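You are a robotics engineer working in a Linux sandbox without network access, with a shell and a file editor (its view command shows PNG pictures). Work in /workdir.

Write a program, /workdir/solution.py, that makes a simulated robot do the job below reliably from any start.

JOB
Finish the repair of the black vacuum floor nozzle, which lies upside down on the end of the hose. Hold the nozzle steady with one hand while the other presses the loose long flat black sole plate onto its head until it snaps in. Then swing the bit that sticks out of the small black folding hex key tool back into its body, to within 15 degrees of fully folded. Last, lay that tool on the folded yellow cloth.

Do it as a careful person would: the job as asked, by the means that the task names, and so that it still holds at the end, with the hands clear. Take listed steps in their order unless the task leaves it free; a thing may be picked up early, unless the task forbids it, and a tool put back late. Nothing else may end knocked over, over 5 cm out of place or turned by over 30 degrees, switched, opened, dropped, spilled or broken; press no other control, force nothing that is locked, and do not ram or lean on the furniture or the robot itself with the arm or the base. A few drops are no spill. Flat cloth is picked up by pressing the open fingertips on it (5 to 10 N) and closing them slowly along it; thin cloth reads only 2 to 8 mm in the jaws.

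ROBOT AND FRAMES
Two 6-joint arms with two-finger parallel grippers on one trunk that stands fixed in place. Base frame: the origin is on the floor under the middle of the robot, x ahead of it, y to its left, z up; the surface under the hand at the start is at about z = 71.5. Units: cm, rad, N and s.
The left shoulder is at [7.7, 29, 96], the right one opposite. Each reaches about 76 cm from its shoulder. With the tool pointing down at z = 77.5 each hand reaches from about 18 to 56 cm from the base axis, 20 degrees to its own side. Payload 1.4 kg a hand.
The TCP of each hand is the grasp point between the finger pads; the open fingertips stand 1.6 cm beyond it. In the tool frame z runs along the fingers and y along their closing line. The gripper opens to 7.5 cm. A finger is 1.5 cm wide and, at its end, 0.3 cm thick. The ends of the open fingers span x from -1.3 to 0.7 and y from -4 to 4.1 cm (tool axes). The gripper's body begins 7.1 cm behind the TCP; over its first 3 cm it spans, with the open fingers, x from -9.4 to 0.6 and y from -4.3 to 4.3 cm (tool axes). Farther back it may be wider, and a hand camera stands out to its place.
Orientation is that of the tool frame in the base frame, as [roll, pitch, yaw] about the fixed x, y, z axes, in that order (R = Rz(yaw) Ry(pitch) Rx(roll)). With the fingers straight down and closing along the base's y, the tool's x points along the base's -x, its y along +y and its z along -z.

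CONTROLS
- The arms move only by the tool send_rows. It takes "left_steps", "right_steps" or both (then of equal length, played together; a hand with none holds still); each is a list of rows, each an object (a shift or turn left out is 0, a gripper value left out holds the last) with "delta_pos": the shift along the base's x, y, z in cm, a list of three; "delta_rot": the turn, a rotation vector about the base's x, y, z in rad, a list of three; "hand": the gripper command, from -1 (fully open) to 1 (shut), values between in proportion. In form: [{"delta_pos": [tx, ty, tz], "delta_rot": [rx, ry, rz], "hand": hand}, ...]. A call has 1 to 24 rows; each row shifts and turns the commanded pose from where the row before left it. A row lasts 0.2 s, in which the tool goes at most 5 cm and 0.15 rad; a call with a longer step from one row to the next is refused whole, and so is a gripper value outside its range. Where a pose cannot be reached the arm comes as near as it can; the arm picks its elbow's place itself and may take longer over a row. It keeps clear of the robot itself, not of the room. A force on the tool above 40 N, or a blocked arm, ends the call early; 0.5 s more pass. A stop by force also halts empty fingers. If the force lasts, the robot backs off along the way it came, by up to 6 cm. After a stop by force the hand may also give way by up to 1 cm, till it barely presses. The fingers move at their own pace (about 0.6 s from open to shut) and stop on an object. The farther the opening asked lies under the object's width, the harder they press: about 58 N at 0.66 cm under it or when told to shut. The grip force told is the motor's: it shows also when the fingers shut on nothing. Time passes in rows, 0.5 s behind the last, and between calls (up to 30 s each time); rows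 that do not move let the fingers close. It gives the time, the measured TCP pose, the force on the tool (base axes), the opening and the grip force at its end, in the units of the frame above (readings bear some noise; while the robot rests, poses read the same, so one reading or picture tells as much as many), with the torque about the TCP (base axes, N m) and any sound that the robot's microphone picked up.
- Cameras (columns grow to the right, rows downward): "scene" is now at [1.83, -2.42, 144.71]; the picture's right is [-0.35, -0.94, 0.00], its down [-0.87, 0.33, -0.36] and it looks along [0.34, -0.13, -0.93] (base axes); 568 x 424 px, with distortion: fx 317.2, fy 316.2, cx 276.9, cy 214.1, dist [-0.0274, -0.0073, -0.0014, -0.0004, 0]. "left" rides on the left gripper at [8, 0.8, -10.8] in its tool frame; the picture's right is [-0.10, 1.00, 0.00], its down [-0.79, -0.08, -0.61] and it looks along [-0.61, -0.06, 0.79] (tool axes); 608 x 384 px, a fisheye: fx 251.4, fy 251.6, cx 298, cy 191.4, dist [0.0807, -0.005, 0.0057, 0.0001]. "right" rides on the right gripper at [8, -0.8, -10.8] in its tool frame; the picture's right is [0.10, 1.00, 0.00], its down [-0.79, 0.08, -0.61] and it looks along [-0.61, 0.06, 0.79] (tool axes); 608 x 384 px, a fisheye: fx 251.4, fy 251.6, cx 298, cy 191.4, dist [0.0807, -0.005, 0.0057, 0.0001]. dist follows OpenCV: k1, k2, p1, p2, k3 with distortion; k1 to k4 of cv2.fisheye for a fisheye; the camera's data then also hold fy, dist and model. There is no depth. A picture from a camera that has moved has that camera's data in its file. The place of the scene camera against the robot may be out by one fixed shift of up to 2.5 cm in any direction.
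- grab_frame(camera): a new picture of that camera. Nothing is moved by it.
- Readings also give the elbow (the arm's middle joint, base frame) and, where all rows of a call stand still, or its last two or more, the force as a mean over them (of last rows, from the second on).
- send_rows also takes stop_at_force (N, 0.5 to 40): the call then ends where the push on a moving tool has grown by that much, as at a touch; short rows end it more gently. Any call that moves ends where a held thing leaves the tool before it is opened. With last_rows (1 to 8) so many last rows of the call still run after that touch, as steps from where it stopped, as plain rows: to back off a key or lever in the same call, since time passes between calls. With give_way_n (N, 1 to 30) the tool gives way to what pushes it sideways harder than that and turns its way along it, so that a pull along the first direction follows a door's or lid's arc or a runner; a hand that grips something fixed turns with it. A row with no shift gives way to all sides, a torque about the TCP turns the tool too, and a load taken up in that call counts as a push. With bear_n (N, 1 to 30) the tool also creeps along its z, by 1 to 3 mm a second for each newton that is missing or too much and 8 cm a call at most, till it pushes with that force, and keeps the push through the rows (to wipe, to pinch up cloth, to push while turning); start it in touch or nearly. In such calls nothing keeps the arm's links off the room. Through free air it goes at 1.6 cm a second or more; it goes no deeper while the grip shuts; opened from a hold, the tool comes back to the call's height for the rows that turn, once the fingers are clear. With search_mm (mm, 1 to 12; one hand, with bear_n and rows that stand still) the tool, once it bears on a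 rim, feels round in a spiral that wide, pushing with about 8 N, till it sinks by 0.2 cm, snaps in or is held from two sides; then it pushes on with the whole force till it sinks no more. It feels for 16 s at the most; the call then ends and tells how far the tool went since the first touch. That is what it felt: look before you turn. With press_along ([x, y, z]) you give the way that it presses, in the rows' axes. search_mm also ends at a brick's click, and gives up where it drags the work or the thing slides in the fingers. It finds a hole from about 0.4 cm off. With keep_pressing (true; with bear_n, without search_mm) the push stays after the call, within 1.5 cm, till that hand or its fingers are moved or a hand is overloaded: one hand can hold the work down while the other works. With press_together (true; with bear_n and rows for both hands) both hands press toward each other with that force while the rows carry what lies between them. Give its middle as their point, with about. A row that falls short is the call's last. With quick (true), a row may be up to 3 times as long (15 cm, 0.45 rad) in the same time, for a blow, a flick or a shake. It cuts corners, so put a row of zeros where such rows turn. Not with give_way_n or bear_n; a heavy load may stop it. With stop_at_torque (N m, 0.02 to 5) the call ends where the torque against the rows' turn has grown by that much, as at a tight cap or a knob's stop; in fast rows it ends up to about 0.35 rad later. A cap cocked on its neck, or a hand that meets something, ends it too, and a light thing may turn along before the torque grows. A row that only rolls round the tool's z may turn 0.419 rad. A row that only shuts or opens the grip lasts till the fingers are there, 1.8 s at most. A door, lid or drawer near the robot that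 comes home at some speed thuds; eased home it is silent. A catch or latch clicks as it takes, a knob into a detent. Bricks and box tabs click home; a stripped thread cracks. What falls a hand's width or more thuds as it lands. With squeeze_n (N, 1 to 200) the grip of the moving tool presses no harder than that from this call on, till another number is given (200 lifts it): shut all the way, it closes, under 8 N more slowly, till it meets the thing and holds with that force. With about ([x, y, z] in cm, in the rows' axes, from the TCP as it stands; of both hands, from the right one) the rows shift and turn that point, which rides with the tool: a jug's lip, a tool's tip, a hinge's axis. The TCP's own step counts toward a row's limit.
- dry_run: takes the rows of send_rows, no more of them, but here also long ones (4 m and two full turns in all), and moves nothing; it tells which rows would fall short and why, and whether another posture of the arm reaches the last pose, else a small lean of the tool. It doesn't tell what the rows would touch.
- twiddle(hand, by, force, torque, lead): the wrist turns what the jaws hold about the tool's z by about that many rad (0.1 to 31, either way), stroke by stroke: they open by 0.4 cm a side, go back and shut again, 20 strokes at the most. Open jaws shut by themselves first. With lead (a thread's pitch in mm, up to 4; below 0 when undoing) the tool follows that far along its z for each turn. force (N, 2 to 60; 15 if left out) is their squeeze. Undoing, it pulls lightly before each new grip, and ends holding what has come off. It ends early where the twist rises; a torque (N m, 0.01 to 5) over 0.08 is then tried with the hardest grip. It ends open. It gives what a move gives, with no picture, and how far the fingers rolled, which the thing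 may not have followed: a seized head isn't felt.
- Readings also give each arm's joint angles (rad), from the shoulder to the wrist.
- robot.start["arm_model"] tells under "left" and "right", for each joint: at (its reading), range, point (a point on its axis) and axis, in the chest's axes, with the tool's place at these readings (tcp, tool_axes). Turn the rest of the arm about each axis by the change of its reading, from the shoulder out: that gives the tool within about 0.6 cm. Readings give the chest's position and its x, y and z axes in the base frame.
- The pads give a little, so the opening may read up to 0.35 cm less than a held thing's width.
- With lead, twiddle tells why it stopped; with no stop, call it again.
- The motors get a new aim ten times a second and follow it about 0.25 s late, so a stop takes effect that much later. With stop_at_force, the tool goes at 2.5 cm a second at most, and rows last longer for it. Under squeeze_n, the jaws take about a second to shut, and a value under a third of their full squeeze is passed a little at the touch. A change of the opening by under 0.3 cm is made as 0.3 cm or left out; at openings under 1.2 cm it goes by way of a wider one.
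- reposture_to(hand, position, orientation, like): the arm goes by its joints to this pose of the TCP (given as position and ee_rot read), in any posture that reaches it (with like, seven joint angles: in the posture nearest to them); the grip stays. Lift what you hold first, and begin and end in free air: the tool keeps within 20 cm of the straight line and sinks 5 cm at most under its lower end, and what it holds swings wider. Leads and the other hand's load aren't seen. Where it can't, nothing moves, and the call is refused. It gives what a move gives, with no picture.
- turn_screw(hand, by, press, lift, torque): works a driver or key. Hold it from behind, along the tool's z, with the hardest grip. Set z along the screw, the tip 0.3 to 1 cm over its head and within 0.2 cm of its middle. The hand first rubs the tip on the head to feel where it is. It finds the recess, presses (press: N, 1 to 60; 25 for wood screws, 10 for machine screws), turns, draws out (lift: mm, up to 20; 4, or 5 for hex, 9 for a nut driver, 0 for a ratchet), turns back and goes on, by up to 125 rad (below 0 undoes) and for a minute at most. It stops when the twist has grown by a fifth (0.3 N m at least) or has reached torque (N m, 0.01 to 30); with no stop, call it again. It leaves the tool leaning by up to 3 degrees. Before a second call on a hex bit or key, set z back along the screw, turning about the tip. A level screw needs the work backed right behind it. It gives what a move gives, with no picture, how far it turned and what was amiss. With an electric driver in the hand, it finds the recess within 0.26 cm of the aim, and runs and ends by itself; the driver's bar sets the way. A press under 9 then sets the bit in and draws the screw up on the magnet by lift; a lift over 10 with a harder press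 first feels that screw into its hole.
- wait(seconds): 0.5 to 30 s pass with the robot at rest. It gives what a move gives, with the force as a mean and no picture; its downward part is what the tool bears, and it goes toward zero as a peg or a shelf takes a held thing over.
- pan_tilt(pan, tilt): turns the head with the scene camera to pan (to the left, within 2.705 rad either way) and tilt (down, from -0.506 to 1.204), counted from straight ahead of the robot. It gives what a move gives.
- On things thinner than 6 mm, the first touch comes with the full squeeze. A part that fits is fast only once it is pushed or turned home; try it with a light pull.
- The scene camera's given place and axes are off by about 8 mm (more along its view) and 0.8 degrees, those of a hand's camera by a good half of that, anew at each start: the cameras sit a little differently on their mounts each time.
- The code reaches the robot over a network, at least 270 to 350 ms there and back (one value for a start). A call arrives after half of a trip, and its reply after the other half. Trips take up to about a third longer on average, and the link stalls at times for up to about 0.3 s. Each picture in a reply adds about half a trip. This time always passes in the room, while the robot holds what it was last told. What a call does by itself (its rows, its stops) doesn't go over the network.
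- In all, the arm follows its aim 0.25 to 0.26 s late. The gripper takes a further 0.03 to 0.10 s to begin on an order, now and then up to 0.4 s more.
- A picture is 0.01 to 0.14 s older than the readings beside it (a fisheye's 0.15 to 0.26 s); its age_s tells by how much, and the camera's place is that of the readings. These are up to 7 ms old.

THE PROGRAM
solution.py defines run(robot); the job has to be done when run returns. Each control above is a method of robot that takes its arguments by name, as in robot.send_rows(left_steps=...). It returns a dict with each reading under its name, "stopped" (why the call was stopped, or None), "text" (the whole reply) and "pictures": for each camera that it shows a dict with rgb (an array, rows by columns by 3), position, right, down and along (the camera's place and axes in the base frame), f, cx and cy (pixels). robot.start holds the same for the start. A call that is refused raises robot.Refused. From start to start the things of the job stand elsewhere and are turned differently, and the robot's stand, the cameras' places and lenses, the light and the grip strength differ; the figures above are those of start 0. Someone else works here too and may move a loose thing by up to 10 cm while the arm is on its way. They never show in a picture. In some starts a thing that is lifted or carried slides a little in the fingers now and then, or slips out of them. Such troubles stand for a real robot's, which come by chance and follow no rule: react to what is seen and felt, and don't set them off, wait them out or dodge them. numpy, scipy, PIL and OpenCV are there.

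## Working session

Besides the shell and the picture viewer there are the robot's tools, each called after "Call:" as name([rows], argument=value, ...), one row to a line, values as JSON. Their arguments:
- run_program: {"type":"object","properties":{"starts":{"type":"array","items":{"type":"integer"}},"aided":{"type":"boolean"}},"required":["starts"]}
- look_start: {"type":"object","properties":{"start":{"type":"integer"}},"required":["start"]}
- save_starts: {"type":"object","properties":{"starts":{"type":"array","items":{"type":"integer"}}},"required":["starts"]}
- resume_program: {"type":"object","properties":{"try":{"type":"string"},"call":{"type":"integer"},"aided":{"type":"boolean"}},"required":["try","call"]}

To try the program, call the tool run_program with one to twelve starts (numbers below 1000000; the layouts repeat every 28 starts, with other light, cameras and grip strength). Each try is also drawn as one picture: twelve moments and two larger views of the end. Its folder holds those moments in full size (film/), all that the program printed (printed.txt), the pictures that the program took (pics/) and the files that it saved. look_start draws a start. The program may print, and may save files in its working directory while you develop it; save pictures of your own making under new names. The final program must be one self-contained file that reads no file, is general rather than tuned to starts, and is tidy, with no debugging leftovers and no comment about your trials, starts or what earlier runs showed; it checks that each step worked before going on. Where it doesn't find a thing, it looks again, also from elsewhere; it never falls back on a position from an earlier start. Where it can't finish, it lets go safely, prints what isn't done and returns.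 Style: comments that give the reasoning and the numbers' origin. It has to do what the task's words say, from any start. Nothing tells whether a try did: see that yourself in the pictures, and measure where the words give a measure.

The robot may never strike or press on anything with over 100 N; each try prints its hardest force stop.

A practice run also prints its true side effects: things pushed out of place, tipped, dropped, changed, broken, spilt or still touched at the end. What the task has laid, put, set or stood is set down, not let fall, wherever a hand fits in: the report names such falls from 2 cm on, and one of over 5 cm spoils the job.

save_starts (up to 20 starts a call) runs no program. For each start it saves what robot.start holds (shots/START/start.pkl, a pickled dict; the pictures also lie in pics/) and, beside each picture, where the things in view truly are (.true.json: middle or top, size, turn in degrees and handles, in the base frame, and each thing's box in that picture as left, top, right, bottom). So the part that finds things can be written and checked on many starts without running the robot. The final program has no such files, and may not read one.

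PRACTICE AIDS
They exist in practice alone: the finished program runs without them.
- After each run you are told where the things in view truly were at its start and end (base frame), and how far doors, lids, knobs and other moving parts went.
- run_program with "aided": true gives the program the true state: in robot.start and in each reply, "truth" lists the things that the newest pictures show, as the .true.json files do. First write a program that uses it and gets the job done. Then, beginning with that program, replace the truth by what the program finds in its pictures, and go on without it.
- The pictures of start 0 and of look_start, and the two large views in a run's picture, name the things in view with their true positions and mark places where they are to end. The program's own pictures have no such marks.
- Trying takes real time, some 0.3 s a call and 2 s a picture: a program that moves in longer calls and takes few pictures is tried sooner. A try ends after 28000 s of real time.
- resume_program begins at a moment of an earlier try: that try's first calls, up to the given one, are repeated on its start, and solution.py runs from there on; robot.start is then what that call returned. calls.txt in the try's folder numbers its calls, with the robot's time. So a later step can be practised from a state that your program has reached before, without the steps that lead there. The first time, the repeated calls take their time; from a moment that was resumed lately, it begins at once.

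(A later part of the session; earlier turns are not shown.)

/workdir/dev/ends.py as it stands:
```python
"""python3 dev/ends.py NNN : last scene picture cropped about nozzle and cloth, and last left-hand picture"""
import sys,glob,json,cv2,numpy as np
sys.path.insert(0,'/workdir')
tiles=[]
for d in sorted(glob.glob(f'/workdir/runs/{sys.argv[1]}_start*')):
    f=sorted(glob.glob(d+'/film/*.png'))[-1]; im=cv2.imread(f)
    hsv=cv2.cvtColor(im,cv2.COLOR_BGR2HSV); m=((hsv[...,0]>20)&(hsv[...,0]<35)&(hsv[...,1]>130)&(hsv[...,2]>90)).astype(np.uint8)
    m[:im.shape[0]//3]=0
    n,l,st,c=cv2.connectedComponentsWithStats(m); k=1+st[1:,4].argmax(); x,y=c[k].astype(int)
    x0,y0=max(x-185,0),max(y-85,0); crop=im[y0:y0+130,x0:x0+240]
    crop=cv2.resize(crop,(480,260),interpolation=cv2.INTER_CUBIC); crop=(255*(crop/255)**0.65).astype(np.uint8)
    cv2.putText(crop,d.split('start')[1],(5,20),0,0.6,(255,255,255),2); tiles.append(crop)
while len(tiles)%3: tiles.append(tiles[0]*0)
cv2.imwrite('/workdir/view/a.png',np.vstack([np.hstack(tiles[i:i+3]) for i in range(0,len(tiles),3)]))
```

View /workdir/view/a.png

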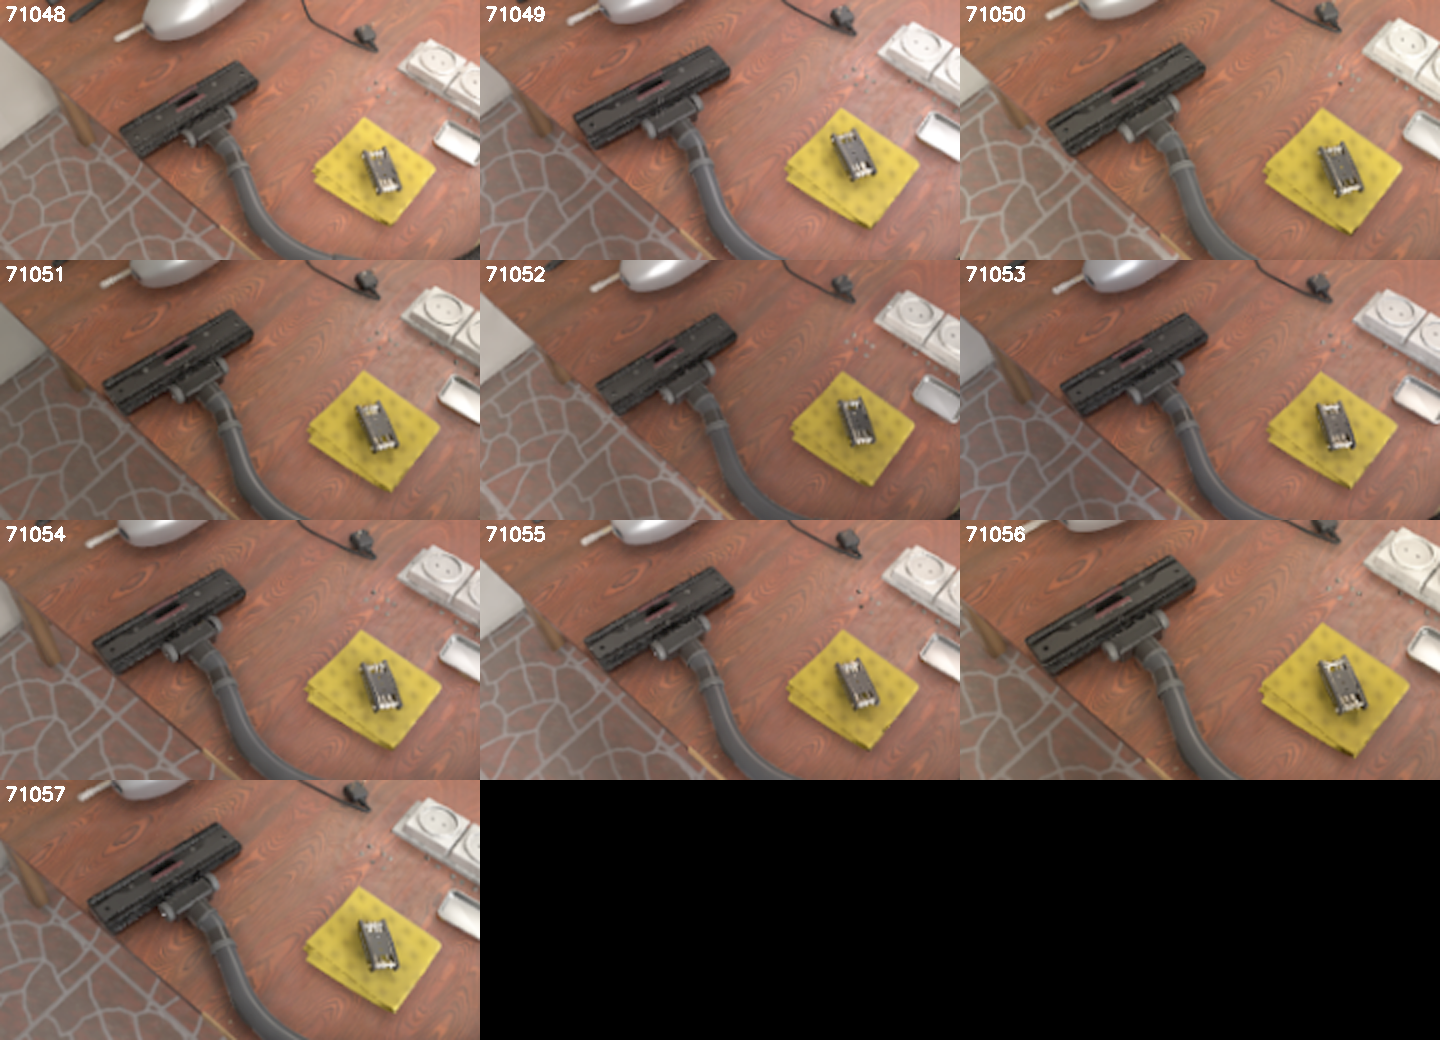

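Call:
run_program(starts=[71058,71059,71060,71061,71062,71063,71064,71065,71066])

```text
start 71058: the program ran to its end; ended at 324 s after 196 calls; force stops 0; side effects: none; picture: runs/082_start71058/film.png
truly, at the start (base frame, cm): vacuum floor nozzle middle [41.7, -1.5, 73.5], turned 105.0 degrees; nozzle head middle [50.2, 2.9, 72.8], turned to 0.0 degrees (shut -14.0, open 14.0); fold-out cross-head bit middle [53.1, -14.3, 72.5], turned to 178.0 degrees (shut 0.0, open 180.0); folding hex key tool middle [50.6, -18.9, 72.6], turned -26.0 degrees; folded cleaning cloth middle [36.1, -27.6, 72.5], turned -135.0 degrees; near nozzle wheel middle [42.9, 3.4, 74.4], turned to 0.0 degrees (shut 0.0, open 360.0); far nozzle wheel middle [47.9, -4.0, 74.4], turned to 0.0 degrees (shut 0.0, open 360.0); vacuum hose handle middle [27.3, -13.0, 73.4], turned 105.0 degrees; five millimetre hex key middle [49.5, -20.7, 72.7], turned to 0.0 degrees (shut 0.0, open 180.0); six millimetre hex key middle [50.3, -21.1, 72.7], turned to 0.0 degrees (shut 0.0, open 180.0); steel parts dish middle [40.7, -44.2, 72.3], turned -131.0 degrees; nozzle sole plate middle [59.5, 11.4, 72.0], turned -135.0 degrees; hand vacuum dust cup middle [71.6, 7.3, 76.8], turned -140.0 degrees; black hand vacuum plug middle [67.5, -32.2, 73.4], turned 110.0 degrees; clear-handled screwdriver middle [72.8, 13.6, 72.0], turned -144.0 degrees; hand vacuum switch middle [77.0, 0.8, 86.4], turned to -11.0 degrees (shut -11.0, open 11.0)
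truly, at the end (base frame, cm): vacuum floor nozzle middle [41.7, -1.3, 73.5], turned 105.0 degrees; nozzle head middle [50.2, 3.1, 72.8], turned to -0.0 degrees (shut -14.0, open 14.0); fold-out cross-head bit middle [33.8, -28.3, 74.3], turned to 13.0 degrees (shut 0.0, open 180.0); folding hex key tool middle [35.3, -28.4, 74.6], turned 96.0 degrees; folded cleaning cloth middle [36.2, -28.1, 72.5], turned -135.0 degrees; two millimetre hex key middle [33.3, -29.5, 74.7], turned to 0.1 degrees (shut 0.0, open 180.0); three millimetre hex key middle [33.1, -27.6, 74.7], turned to 0.1 degrees (shut 0.0, open 180.0); five millimetre hex key middle [37.4, -28.5, 74.7], turned to 0.1 degrees (shut 0.0, open 180.0); six millimetre hex key middle [37.3, -27.6, 74.7], turned to 0.1 degrees (shut 0.0, open 180.0); steel parts dish middle [40.7, -44.2, 72.3], turned -131.0 degrees; vacuum hose handle middle [27.3, -12.9, 73.4], turned 105.0 degrees; plastic chip middle [25.9, -4.8, 71.6], turned -165.0 degrees
truly, parts that move: nozzle head turns from -14 (shut) to 14 (open) degrees: 0 at the start, -0.1 to 0.1 on the way, -0 at the end; fold-out cross-head bit turns from 0 (shut) to 180 (open) degrees: 178 at the start, 12.9 to 180 on the way, 13 at the end; near nozzle wheel turns from 0 (shut) to 360 (open) degrees: 0 at the start, 0 to 0 on the way, 0 at the end; far nozzle wheel turns from 0 (shut) to 360 (open) degrees: 0 at the start, 0 to 0 on the way, 0 at the end; five millimetre hex key turns from 0 (shut) to 180 (open) degrees: 0 at the start, 0 to 0.1 on the way, 0.1 at the end; six millimetre hex key turns from 0 (shut) to 180 (open) degrees: 0 at the start, 0 to 0.1 on the way, 0.1 at the end; hand vacuum switch turns from -11 (shut) to 11 (open) degrees: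 -11 at the start, -11 to -11 on the way, -11 at the end; three millimetre hex key turns from 0 (shut) to 180 (open) degrees: 0 at the start, 0 to 0.1 on the way, 0.1 at the end
Done: the sole plate is snapped in, and the folded tool lies on the cloth.

start 71059: the program ran to its end; ended at 298 s after 189 calls; force stops 0; side effects: none; picture: runs/082_start71059/film.png
truly, at the start (base frame, cm): vacuum floor nozzle middle [45.2, -5.0, 73.5], turned 105.0 degrees; nozzle head middle [53.7, -0.6, 72.8], turned to 0.0 degrees (shut -14.0, open 14.0); folding hex key tool middle [59.2, -18.7, 72.6], turned -56.0 degrees; folded cleaning cloth middle [39.6, -31.1, 72.5], turned -135.0 degrees; vacuum hose handle middle [30.8, -16.5, 73.4], turned 105.0 degrees; near nozzle wheel middle [46.4, -0.2, 74.4], turned to 0.0 degrees (shut 0.0, open 360.0); plastic chip middle [15.2, -29.7, 71.6], turned -165.0 degrees; far nozzle wheel middle [51.4, -7.5, 74.4], turned to 0.0 degrees (shut 0.0, open 360.0); steel parts dish middle [44.2, -47.7, 72.3], turned -131.0 degrees; nozzle sole plate middle [63.0, 7.8, 72.0], turned -135.0 degrees
truly, at the end (base frame, cm): vacuum floor nozzle middle [45.1, -4.6, 73.5], turned 105.0 degrees; nozzle head middle [53.6, -0.2, 72.8], turned to -0.0 degrees (shut -14.0, open 14.0); folding hex key tool middle [38.4, -30.4, 74.6], turned -90.0 degrees; folded cleaning cloth middle [39.6, -31.0, 72.5], turned -135.0 degrees; six millimetre hex key middle [36.4, -31.0, 74.7], turned to 0.1 degrees (shut 0.0, open 180.0); five millimetre hex key middle [36.3, -30.1, 74.7], turned to 0.1 degrees (shut 0.0, open 180.0); four millimetre hex key middle [36.3, -29.4, 74.7], turned to 0.1 degrees (shut 0.0,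 open 180.0); steel parts dish middle [44.2, -47.7, 72.3], turned -131.0 degrees; vacuum hose handle middle [30.8, -16.3, 73.4], turned 106.0 degrees
truly, parts that move: nozzle head turns from -14 (shut) to 14 (open) degrees: 0 at the start, 0 to 0 on the way, -0 at the end; near nozzle wheel turns from 0 (shut) to 360 (open) degrees: 0 at the start, 0 to 0 on the way, 0 at the end; far nozzle wheel turns from 0 (shut) to 360 (open) degrees: 0 at the start, 0 to 0 on the way, 0 at the end; fold-out cross-head bit turns from 0 (shut) to 180 (open) degrees: 178 at the start, 12.3 to 180 on the way, 12.4 at the end; six millimetre hex key turns from 0 (shut) to 180 (open) degrees: 0 at the start, 0 to 0.1 on the way, 0.1 at the end; hand vacuum switch turns from -11 (shut) to 11 (open) degrees: -11 at the start, -11 to -11 on the way, -11 at the end; fan speed knob turns from 0 (shut) to 100 (open) degrees: 0 at the start, 0 to 0 on the way, 0 at the end; four millimetre hex key turns from 0 (shut) to 180 (open) degrees: 0 at the start, 0 to 0.1 on the way, 0.1 at the end
Done: the sole plate is snapped in, and the folded tool lies on the cloth.

start 71060: the program ran to its end; ended at 311 s after 189 calls; force stops 0; side effects: none; picture: runs/082_start71060/film.png
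truly, at the start (base frame, cm): vacuum floor nozzle middle [48.8, -1.5, 73.5], turned 105.0 degrees; nozzle head middle [57.2, 2.9, 72.8], turned to 0.0 degrees (shut -14.0, open 14.0); folding hex key tool middle [57.8, -19.6, 72.6], turned -7.0 degrees; folded cleaning cloth middle [43.1, -27.6, 72.5], turned -135.0 degrees; vacuum hose handle middle [34.3, -13.0, 73.4], turned 105.0 degrees; steel parts dish middle [47.7, -44.2, 72.3], turned -131.0 degrees; far nozzle wheel middle [54.9, -4.0, 74.4], turned to 0.0 degrees (shut 0.0, open 360.0); near nozzle wheel middle [49.9, 3.4, 74.4], turned to 0.0 degrees (shut 0.0, open 360.0)
truly, at the end (base frame, cm): vacuum floor nozzle middle [48.9, -1.1, 73.5], turned 103.0 degrees; nozzle head middle [57.5, 2.9, 72.8], turned to -0.0 degrees (shut -14.0, open 14.0); fold-out cross-head bit middle [44.9, -27.4, 74.3], turned to 11.9 degrees (shut 0.0, open 180.0); folding hex key tool middle [43.5, -27.5, 74.6], turned -81.0 degrees; folded cleaning cloth middle [43.2, -27.7, 72.5], turned -135.0 degrees; six millimetre hex key middle [41.5, -28.4, 74.7], turned to 0.1 degrees (shut 0.0, open 180.0); five millimetre hex key middle [41.3, -27.5, 74.7], turned to 0.1 degrees (shut 0.0, open 180.0); four millimetre hex key middle [41.2, -26.9, 74.7], turned to 0.1 degrees (shut 0.0, open 180.0); steel parts dish middle [47.7, -44.2, 72.3], turned -131.0 degrees; vacuum hose handle middle [34.3, -12.5, 73.4], turned 105.0 degrees; plastic chip middle [33.0, -4.8, 71.6], turned -165.0 degrees
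truly, parts that move: nozzle head turns from -14 (shut) to 14 (open) degrees: 0 at the start, 0 to 0.1 on the way, -0 at the end; far nozzle wheel turns from 0 (shut) to 360 (open) degrees: 0 at the start, 0 to 0 on the way, 0 at the end; near nozzle wheel turns from 0 (shut) to 360 (open) degrees: 0 at the start, 0 to 0 on the way, 0 at the end; fold-out cross-head bit turns from 0 (shut) to 180 (open) degrees: 178 at the start, 11.8 to 179.7 on the way, 11.9 at the end; two millimetre hex key turns from 0 (shut) to 180 (open) degrees: 0 at the start, 0 to 0.1 on the way, 0.1 at the end; three millimetre hex key turns from 0 (shut) to 180 (open) degrees: 0 at the start, 0 to 0.1 on the way, 0.1 at the end; four millimetre hex key turns from 0 (shut) to 180 (open) degrees: 0 at the start, 0 to 0.1 on the way, 0.1 at the end; five millimetre hex key turns from 0 (shut) to 180 (open) degrees: 0 at the start, 0 to 0.1 on the way, 0.1 at the end
Done: the sole plate is snapped in, and the folded tool lies on the cloth.

start 71061: the program ran to its end; ended at 403 s after 240 calls; force stops 0; side effects: none; picture: runs/082_start71061/film.png
truly, at the start (base frame, cm): vacuum floor nozzle middle [48.8, -1.5, 73.5], turned 105.0 degrees; nozzle head middle [57.2, 2.9, 72.8], turned to 0.0 degrees (shut -14.0, open 14.0); fold-out cross-head bit middle [56.9, -22.7, 72.5], turned to 178.0 degrees (shut 0.0, open 180.0); folding hex key tool middle [60.9, -19.2, 72.6], turned 134.0 degrees; folded cleaning cloth middle [43.1, -27.6, 72.5], turned -135.0 degrees; vacuum hose handle middle [34.3, -13.0, 73.4], turned 105.0 degrees; steel parts dish middle [47.7, -44.2, 72.3], turned -131.0 degrees; far nozzle wheel middle [54.9, -4.0, 74.4], turned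 to 0.0 degrees (shut 0.0, open 360.0); near nozzle wheel middle [49.9, 3.4, 74.4], turned to 0.0 degrees (shut 0.0, open 360.0)
truly, at the end (base frame, cm): vacuum floor nozzle middle [48.8, -1.3, 73.5], turned 105.0 degrees; nozzle head middle [57.3, 3.1, 72.8], turned to -0.0 degrees (shut -14.0, open 14.0); folding hex key tool middle [42.7, -27.6, 74.6], turned -86.0 degrees; folded cleaning cloth middle [43.2, -28.0, 72.5], turned -135.0 degrees; six millimetre hex key middle [40.7, -28.4, 74.7], turned to 0.2 degrees (shut 0.0, open 180.0); five millimetre hex key middle [40.6, -27.5, 74.7], turned to 0.2 degrees (shut 0.0, open 180.0); four millimetre hex key middle [40.6, -26.8, 74.7], turned to 0.2 degrees (shut 0.0, open 180.0); steel parts dish middle [47.7, -44.2, 72.3], turned -131.0 degrees; vacuum hose handle middle [34.4, -12.8, 73.4], turned 105.0 degrees; plastic chip middle [33.0, -4.8, 71.6], turned -165.0 degrees
truly, parts that move: nozzle head turns from -14 (shut) to 14 (open) degrees: 0 at the start, 0 to 0 on the way, -0 at the end; fold-out cross-head bit turns from 0 (shut) to 180 (open) degrees: 178 at the start, 12.8 to 180 on the way, 12.9 at the end; far nozzle wheel turns from 0 (shut) to 360 (open) degrees: 0 at the start, 0 to 0 on the way, 0 at the end; near nozzle wheel turns from 0 (shut) to 360 (open) degrees: 0 at the start, 0 to 0 on the way, 0 at the end; six millimetre hex key turns from 0 (shut) to 180 (open) degrees: 0 at the start, 0 to 0.2 on the way, 0.2 at the end; three millimetre hex key turns from 0 (shut) to 180 (open) degrees: 0 at the start, 0 to 0.2 on the way, 0.2 at the end; five millimetre hex key turns from 0 (shut) to 180 (open) degrees: 0 at the start, 0 to 0.2 on the way, 0.2 at the end; four millimetre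 hex key turns from 0 (shut) to 180 (open) degrees: 0 at the start, 0 to 0.2 on the way, 0.2 at the end
laying the tool on the cloth: the right hand does not see the hex key tool near [ 42. -28.  75.]
Done: the sole plate is snapped in, and the folded tool lies on the cloth.

start 71062: the program ran to its end; ended at 499 s after 303 calls; force stops 0; side effects: none; picture: runs/082_start71062/film.png
truly, at the start (base frame, cm): vacuum floor nozzle middle [41.7, -1.5, 73.5], turned 105.0 degrees; nozzle head middle [50.2, 2.9, 72.8], turned to 0.0 degrees (shut -14.0, open 14.0); folding hex key tool middle [54.4, -18.5, 72.6], turned -105.0 degrees; folded cleaning cloth middle [36.1, -27.6, 72.5], turned -135.0 degrees; vacuum hose handle middle [27.3, -13.0, 73.4], turned 105.0 degrees; six millimetre hex key middle [52.2, -18.5, 72.7], turned to 0.0 degrees (shut 0.0, open 180.0); far nozzle wheel middle [47.9, -4.0, 74.4], turned to 0.0 degrees (shut 0.0, open 360.0); steel parts dish middle [40.7, -44.2, 72.3], turned -131.0 degrees; near nozzle wheel middle [42.9, 3.4, 74.4], turned to 0.0 degrees (shut 0.0, open 360.0); black hand vacuum plug middle [67.5, -32.2, 73.4], turned 110.0 degrees
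truly, at the end (base frame, cm): vacuum floor nozzle middle [41.6, -1.2, 73.5], turned 105.0 degrees; nozzle head middle [50.1, 3.2, 72.8], turned to -0.0 degrees (shut -14.0, open 14.0); folding hex key tool middle [35.9, -27.9, 74.6], turned -83.0 degrees; folded cleaning cloth middle [36.1, -27.6, 72.5], turned -135.0 degrees; six millimetre hex key middle [33.9, -28.8, 74.7], turned to 0.2 degrees (shut 0.0, open 180.0); five millimetre hex key middle [33.8, -27.9, 74.7], turned to 0.2 degrees (shut 0.0, open 180.0); four millimetre hex key middle [33.7, -27.2, 74.6], turned to 1.3 degrees (shut 0.0, open 180.0); steel parts dish middle [40.7, -44.2, 72.3], turned -131.0 degrees; vacuum hose handle middle [27.3, -12.8, 73.4], turned 106.0 degrees
truly, parts that move: nozzle head turns from -14 (shut) to 14 (open) degrees: 0 at the start, -0.1 to 0 on the way, -0 at the end; six millimetre hex key turns from 0 (shut) to 180 (open) degrees: 0 at the start, 0 to 0.2 on the way, 0.2 at the end; far nozzle wheel turns from 0 (shut) to 360 (open) degrees: 0 at the start, 0 to 0 on the way, 0 at the end; near nozzle wheel turns from 0 (shut) to 360 (open) degrees: 0 at the start, 0 to 0 on the way, 0 at the end; five millimetre hex key turns from 0 (shut) to 180 (open) degrees: 0 at the start, 0 to 0.2 on the way, 0.2 at the end; fold-out cross-head bit turns from 0 (shut) to 180 (open) degrees: 178 at the start, 12.1 to 178 on the way, 12.2 at the end; four millimetre hex key turns from 0 (shut) to 180 (open) degrees: 0 at the start, 0 to 1.3 on the way, 1.3 at the end; two millimetre hex key turns from 0 (shut) to 180 (open) degrees: 0 at the start, 0 to 1.1 on the way, 1.1 at the end
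snapping the sole plate in: stopped in row 4 (left hand): the held thing left the tool; the commanded pose is now the measured one
snapping the sole plate in: stopped in row 1 (left hand): the held thing left the tool; the commanded pose is now the measured one
folding the bit: stopped in row 2 (right hand): the held thing left the tool; the commanded pose is now the measured one
Done: the sole plate is snapped in, and the folded tool lies on the cloth.

start 71063: the program ran to its end; ended at 374 s after 235 calls; force stops 0; side effects: none; picture: runs/082_start71063/film.png
truly, at the start (base frame, cm): vacuum floor nozzle middle [45.2, 2.1, 73.5], turned 105.0 degrees; nozzle head middle [53.7, 6.5, 72.8], turned to 0.0 degrees (shut -14.0, open 14.0); folding hex key tool middle [55.0, -11.9, 72.6], turned -49.0 degrees; folded cleaning cloth middle [39.6, -24.0, 72.5], turned -135.0 degrees; near nozzle wheel middle [46.4, 6.9, 74.4], turned to 0.0 degrees (shut 0.0, open 360.0); vacuum hose handle middle [30.8, -9.4, 73.4], turned 105.0 degrees; far nozzle wheel middle [51.4, -0.5, 74.4], turned to 0.0 degrees (shut 0.0, open 360.0); plastic chip middle [15.2, -22.7, 71.6], turned -165.0 degrees; steel parts dish middle [44.2, -40.7, 72.3], turned -131.0 degrees; nozzle sole plate middle [63.0, 14.9, 72.0], turned -135.0 degrees
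truly, at the end (base frame, cm): vacuum floor nozzle middle [45.2, 2.2, 73.5], turned 105.0 degrees; nozzle head middle [53.7, 6.6, 72.8], turned to -0.0 degrees (shut -14.0, open 14.0); fold-out cross-head bit middle [37.9, -24.0, 74.3], turned to 12.1 degrees (shut 0.0, open 180.0); folding hex key tool middle [39.3, -23.9, 74.6], turned 101.0 degrees; folded cleaning cloth middle [39.6, -23.7, 72.5], turned -135.0 degrees; two millimetre hex key middle [37.4, -25.2, 74.7], turned to 0.1 degrees (shut 0.0, open 180.0); steel parts dish middle [44.2, -40.7, 72.3], turned -131.0 degrees; three millimetre hex key middle [37.1, -23.4, 74.7], turned to 0.1 degrees (shut 0.0, open 180.0); five millimetre hex key middle [41.4, -23.8, 74.7], turned to 0.1 degrees (shut 0.0, open 180.0); six millimetre hex key middle [41.2, -22.9, 74.7], turned to 0.1 degrees (shut 0.0, open 180.0); vacuum hose handle middle [30.8, -9.3, 73.4], turned 105.0 degrees
truly, parts that move: nozzle head turns from -14 (shut) to 14 (open) degrees: 0 at the start, -0.1 to 0.6 on the way, -0 at the end; near nozzle wheel turns from 0 (shut) to 360 (open) degrees: 0 at the start, 0 to 0 on the way, 0 at the end; far nozzle wheel turns from 0 (shut) to 360 (open) degrees: 0 at the start, 0 to 0 on the way, 0 at the end; fold-out cross-head bit turns from 0 (shut) to 180 (open) degrees: 178 at the start, 12 to 180 on the way, 12.1 at the end; six millimetre hex key turns from 0 (shut) to 180 (open) degrees: 0 at the start, 0 to 0.1 on the way, 0.1 at the end; five millimetre hex key turns from 0 (shut) to 180 (open) degrees: 0 at the start, 0 to 0.1 on the way, 0.1 at the end; fan speed knob turns from 0 (shut) to 100 (open) degrees: 0 at the start, 0 to 0 on the way, 0 at the end; four millimetre hex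 key turns from 0 (shut) to 180 (open) degrees: 0 at the start, 0 to 0.1 on the way, 0.1 at the end
Done: the sole plate is snapped in, and the folded tool lies on the cloth.

start 71064: the program ran to its end; ended at 429 s after 269 calls; force stops 0; side effects: none; picture: runs/082_start71064/film.png
truly, at the start (base frame, cm): vacuum floor nozzle middle [35.5, -1.5, 73.5], turned 150.0 degrees; nozzle head middle [38.4, 7.6, 72.8], turned to 0.0 degrees (shut -14.0, open 14.0); fold-out cross-head bit middle [53.7, -2.4, 72.5], turned to 178.0 degrees (shut 0.0, open 180.0); folding hex key tool middle [55.8, -7.2, 72.6], turned 26.0 degrees; folded cleaning cloth middle [50.0, -24.0, 72.5], turned -90.0 degrees; vacuum hose handle middle [33.4, -19.9, 73.4], turned 150.0 degrees; near nozzle wheel middle [32.9, 2.7, 74.4], turned to 0.0 degrees (shut 0.0, open 360.0); far nozzle wheel middle [41.7, 1.0, 74.4], turned to 0.0 degrees (shut 0.0, open 360.0); nozzle sole plate middle [39.0, 20.1, 72.0], turned -90.0 degrees; hand vacuum dust cup middle [50.4, 25.8, 76.8], turned -95.0 degrees; hand vacuum switch middle [58.9, 25.0, 86.4], turned to -11.0 degrees (shut -11.0, open 11.0); clear-handled screwdriver middle [46.8, 31.1, 72.0], turned -99.0 degrees; fan speed knob middle [53.0, 39.4, 97.5], turned to 0.0 degrees (shut 0.0, open 100.0)
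truly, at the end (base frame, cm): vacuum floor nozzle middle [35.3, -1.3, 73.5], turned 150.0 degrees; nozzle head middle [38.2, 7.8, 72.8], turned to -0.0 degrees (shut -14.0, open 14.0); fold-out cross-head bit middle [51.6, -24.5, 74.3], turned to 12.8 degrees (shut 0.0, open 180.0); folding hex key tool middle [50.2, -24.5, 74.6], turned -80.0 degrees; folded cleaning cloth middle [50.1, -24.5, 72.5], turned -90.0 degrees; fan speed knob middle [53.0, 39.4, 97.5], turned to 0.0 degrees (shut 0.0, open 100.0); fan front grille middle [54.5, 45.2, 87.0], turned -91.0 degrees; black dusting brush attachment middle [43.2, 49.9, 73.4], turned -86.0 degrees; clear-handled screwdriver middle [46.8, 31.1, 72.0], turned -99.0 degrees; black-handled paint brush middle [46.0, 43.7, 72.1], turned -89.0 degrees; vacuum hose handle middle [33.3, -19.7, 73.4], turned 150.0 degrees; fan rotor middle [58.7, 45.2, 87.0], turned to -0.0 degrees (shut 0.0, open 360.0); six millimetre hex key middle [48.2, -25.5, 74.7], turned to 0.2 degrees (shut 0.0, open 180.0); five millimetre hex key middle [48.1, -24.6, 74.7], turned to 0.2 degrees (shut 0.0, open 180.0); hand vacuum dust cup middle [50.4, 25.8, 76.8], turned -95.0 degrees; yellow desk fan middle [60.2, 45.1, 86.2], turned -91.0 degrees
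truly, parts that move: nozzle head turns from -14 (shut) to 14 (open) degrees: 0 at the start, 0 to 0.1 on the way, -0 at the end; fold-out cross-head bit turns from 0 (shut) to 180 (open) degrees: 178 at the start, 12.7 to 180 on the way, 12.8 at the end; near nozzle wheel turns from 0 (shut) to 360 (open) degrees: 0 at the start, 0 to 0 on the way, 0 at the end; far nozzle wheel turns from 0 (shut) to 360 (open) degrees: 0 at the start, 0 to 0 on the way, 0 at the end; hand vacuum switch turns from -11 (shut) to 11 (open) degrees: -11 at the start, -11 to -11 on the way, -11 at the end; fan speed knob turns from 0 (shut) to 100 (open) degrees: 0 at the start, 0 to 0 on the way, 0 at the end; fan rotor turns from 0 (shut) to 360 (open) degrees: -0 at the start, -0 to -0 on the way, -0 at the end; dust cup release button slides from 0 (shut) to 3 (open) mm: -0 at the start, -0 to -0 on the way, -0 at the end
Done: the sole plate is snapped in, and the folded tool lies on the cloth.

start 71065: the program ran to its end; ended at 440 s after 265 calls; force stops 0; side effects: none; picture: runs/082_start71065/film.png
truly, at the start (base frame, cm): vacuum floor nozzle middle [45.2, 2.1, 73.5], turned 105.0 degrees; nozzle head middle [53.7, 6.5, 72.8], turned to 0.0 degrees (shut -14.0, open 14.0); fold-out cross-head bit middle [54.2, -8.6, 72.5], turned to 178.0 degrees (shut 0.0, open 180.0); folding hex key tool middle [57.2, -12.9, 72.6], turned 37.0 degrees; folded cleaning cloth middle [39.6, -24.0, 72.5], turned -135.0 degrees; near nozzle wheel middle [46.4, 6.9, 74.4], turned to 0.0 degrees (shut 0.0, open 360.0); vacuum hose handle middle [30.8, -9.4, 73.4], turned 105.0 degrees; far nozzle wheel middle [51.4, -0.5, 74.4], turned to 0.0 degrees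 (shut 0.0, open 360.0); nozzle sole plate middle [63.0, 14.9, 72.0], turned -135.0 degrees; steel parts dish middle [44.2, -40.7, 72.3], turned -131.0 degrees
truly, at the end (base frame, cm): vacuum floor nozzle middle [45.2, 2.4, 73.5], turned 105.0 degrees; nozzle head middle [53.6, 6.9, 72.8], turned to -0.0 degrees (shut -14.0, open 14.0); fold-out cross-head bit middle [37.1, -23.6, 74.3], turned to 12.8 degrees (shut 0.0, open 180.0); folding hex key tool middle [38.5, -23.6, 74.6], turned 101.0 degrees; folded cleaning cloth middle [39.5, -23.5, 72.5], turned -135.0 degrees; two millimetre hex key middle [36.6, -24.8, 74.7], turned to 3.7 degrees (shut 0.0, open 180.0); steel parts dish middle [44.2, -40.7, 72.3], turned -131.0 degrees; three millimetre hex key middle [36.3, -23.0, 74.6], turned to 4.6 degrees (shut 0.0, open 180.0); six millimetre hex key middle [40.5, -22.6, 74.6], turned to 3.1 degrees (shut 0.0, open 180.0); vacuum hose handle middle [30.8, -9.2, 73.4], turned 106.0 degrees; near nozzle wheel middle [46.3, 7.3, 74.4], turned to 0.0 degrees (shut 0.0, open 360.0)
truly, parts that move: nozzle head turns from -14 (shut) to 14 (open) degrees: 0 at the start, 0 to 0 on the way, -0 at the end; fold-out cross-head bit turns from 0 (shut) to 180 (open) degrees: 178 at the start, 12.7 to 178 on the way, 12.8 at the end; near nozzle wheel turns from 0 (shut) to 360 (open) degrees: 0 at the start, 0 to 0 on the way, 0 at the end; far nozzle wheel turns from 0 (shut) to 360 (open) degrees: 0 at the start, 0 to 0 on the way, 0 at the end; two millimetre hex key turns from 0 (shut) to 180 (open) degrees: 0 at the start, 0 to 3.7 on the way, 3.7 at the end; three millimetre hex key turns from 0 (shut) to 180 (open) degrees: 0 at the start, 0 to 4.6 on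 the way, 4.6 at the end; four millimetre hex key turns from 0 (shut) to 180 (open) degrees: 0 at the start, 0 to 5.7 on the way, 5.7 at the end; five millimetre hex key turns from 0 (shut) to 180 (open) degrees: 0 at the start, 0 to 4 on the way, 4 at the end
folding the bit: stopped in row 2 (right hand): the held thing left the tool; the commanded pose is now the measured one
Done: the sole plate is snapped in, and the folded tool lies on the cloth.

start 71066: the program ran to its end; ended at 502 s after 328 calls; force stops 0; side effects: none; picture: runs/082_start71066/film.png
truly, at the start (base frame, cm): vacuum floor nozzle middle [48.8, -1.5, 73.5], turned 105.0 degrees; nozzle head middle [57.2, 2.9, 72.8], turned to 0.0 degrees (shut -14.0, open 14.0); folding hex key tool middle [61.7, -16.6, 72.6], turned -175.0 degrees; folded cleaning cloth middle [43.1, -27.6, 72.5], turned -135.0 degrees; vacuum hose handle middle [34.3, -13.0, 73.4], turned 105.0 degrees; far nozzle wheel middle [54.9, -4.0, 74.4], turned to 0.0 degrees (shut 0.0, open 360.0); near nozzle wheel middle [49.9, 3.4, 74.4], turned to 0.0 degrees (shut 0.0, open 360.0); steel parts dish middle [47.7, -44.2, 72.3], turned -131.0 degrees
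truly, at the end (base frame, cm): vacuum floor nozzle middle [48.8, -1.4, 73.5], turned 105.0 degrees; nozzle head middle [57.2, 3.0, 72.8], turned to -0.0 degrees (shut -14.0, open 14.0); folding hex key tool middle [42.1, -28.3, 74.6], turned -88.0 degrees; folded cleaning cloth middle [43.2, -28.1, 72.5], turned -135.0 degrees; six millimetre hex key middle [40.0, -29.0, 74.7], turned to 0.2 degrees (shut 0.0, open 180.0); five millimetre hex key middle [40.0, -28.1, 74.7], turned to 0.2 degrees (shut 0.0, open 180.0); four millimetre hex key middle [40.0, -27.4, 74.7], turned to 0.2 degrees (shut 0.0, open 180.0); steel parts dish middle [47.7, -44.2, 72.3], turned -131.0 degrees; vacuum hose handle middle [34.3, -12.9, 73.4], turned 105.0 degrees; plastic chip middle [33.0, -4.8, 71.6], turned -165.0 degrees
truly, parts that move: nozzle head turns from -14 (shut) to 14 (open) degrees: 0 at the start, 0 to 0 on the way, -0 at the end; far nozzle wheel turns from 0 (shut) to 360 (open) degrees: 0 at the start, 0 to 0 on the way, 0 at the end; near nozzle wheel turns from 0 (shut) to 360 (open) degrees: 0 at the start, 0 to 0 on the way, 0 at the end; fold-out cross-head bit turns from 0 (shut) to 180 (open) degrees: 178 at the start, 12.8 to 178 on the way, 12.9 at the end; six millimetre hex key turns from 0 (shut) to 180 (open) degrees: 0 at the start, 0 to 0.2 on the way, 0.2 at the end; five millimetre hex key turns from 0 (shut) to 180 (open) degrees: 0 at the start, 0 to 0.2 on the way, 0.2 at the end; four millimetre hex key turns from 0 (shut) to 180 (open) degrees: 0 at the start, 0 to 0.2 on the way, 0.2 at the end; two millimetre hex key turns from 0 (shut) to 180 (open) degrees: 0 at the start, 0 to 0.2 on the way, 0.2 at the end
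folding the bit: the bit still sticks out
Done: the sole plate is snapped in, and the folded tool lies on the cloth.
```

```bash
cd /workdir; python3 dev/ends.py 082
```

```text
(no output)
```

View /workdir/view/a.png

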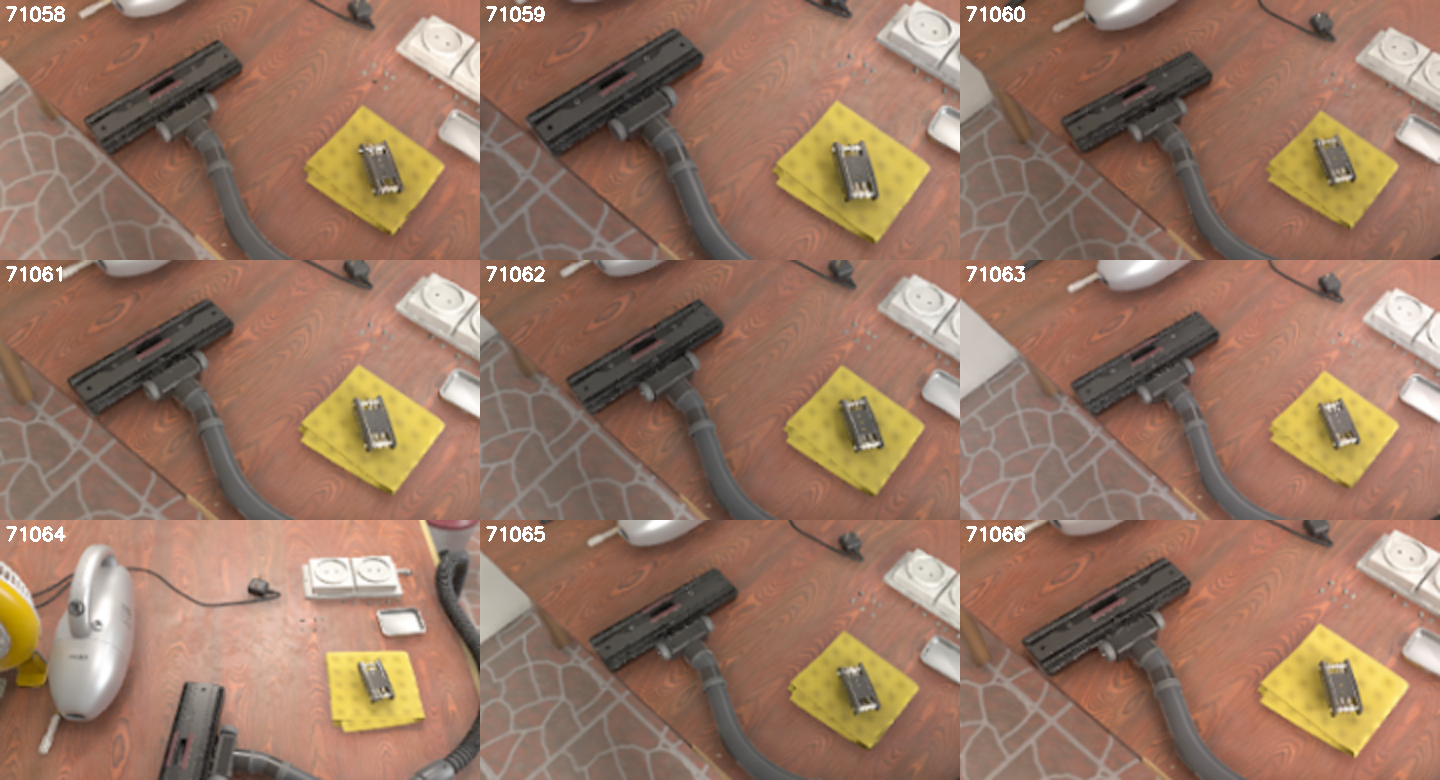

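```bash
cd /workdir && md5sum solution.py /tmp/final_081.py && wc -l solution.py && ls
```

```text
361c844b76bfe58ae8f92d048e28e743  solution.py
361c844b76bfe58ae8f92d048e28e743  /tmp/final_081.py
1435 solution.py
__pycache__
dev
pics
runs
shots
solution.py
src
start0
tab.py
view
```

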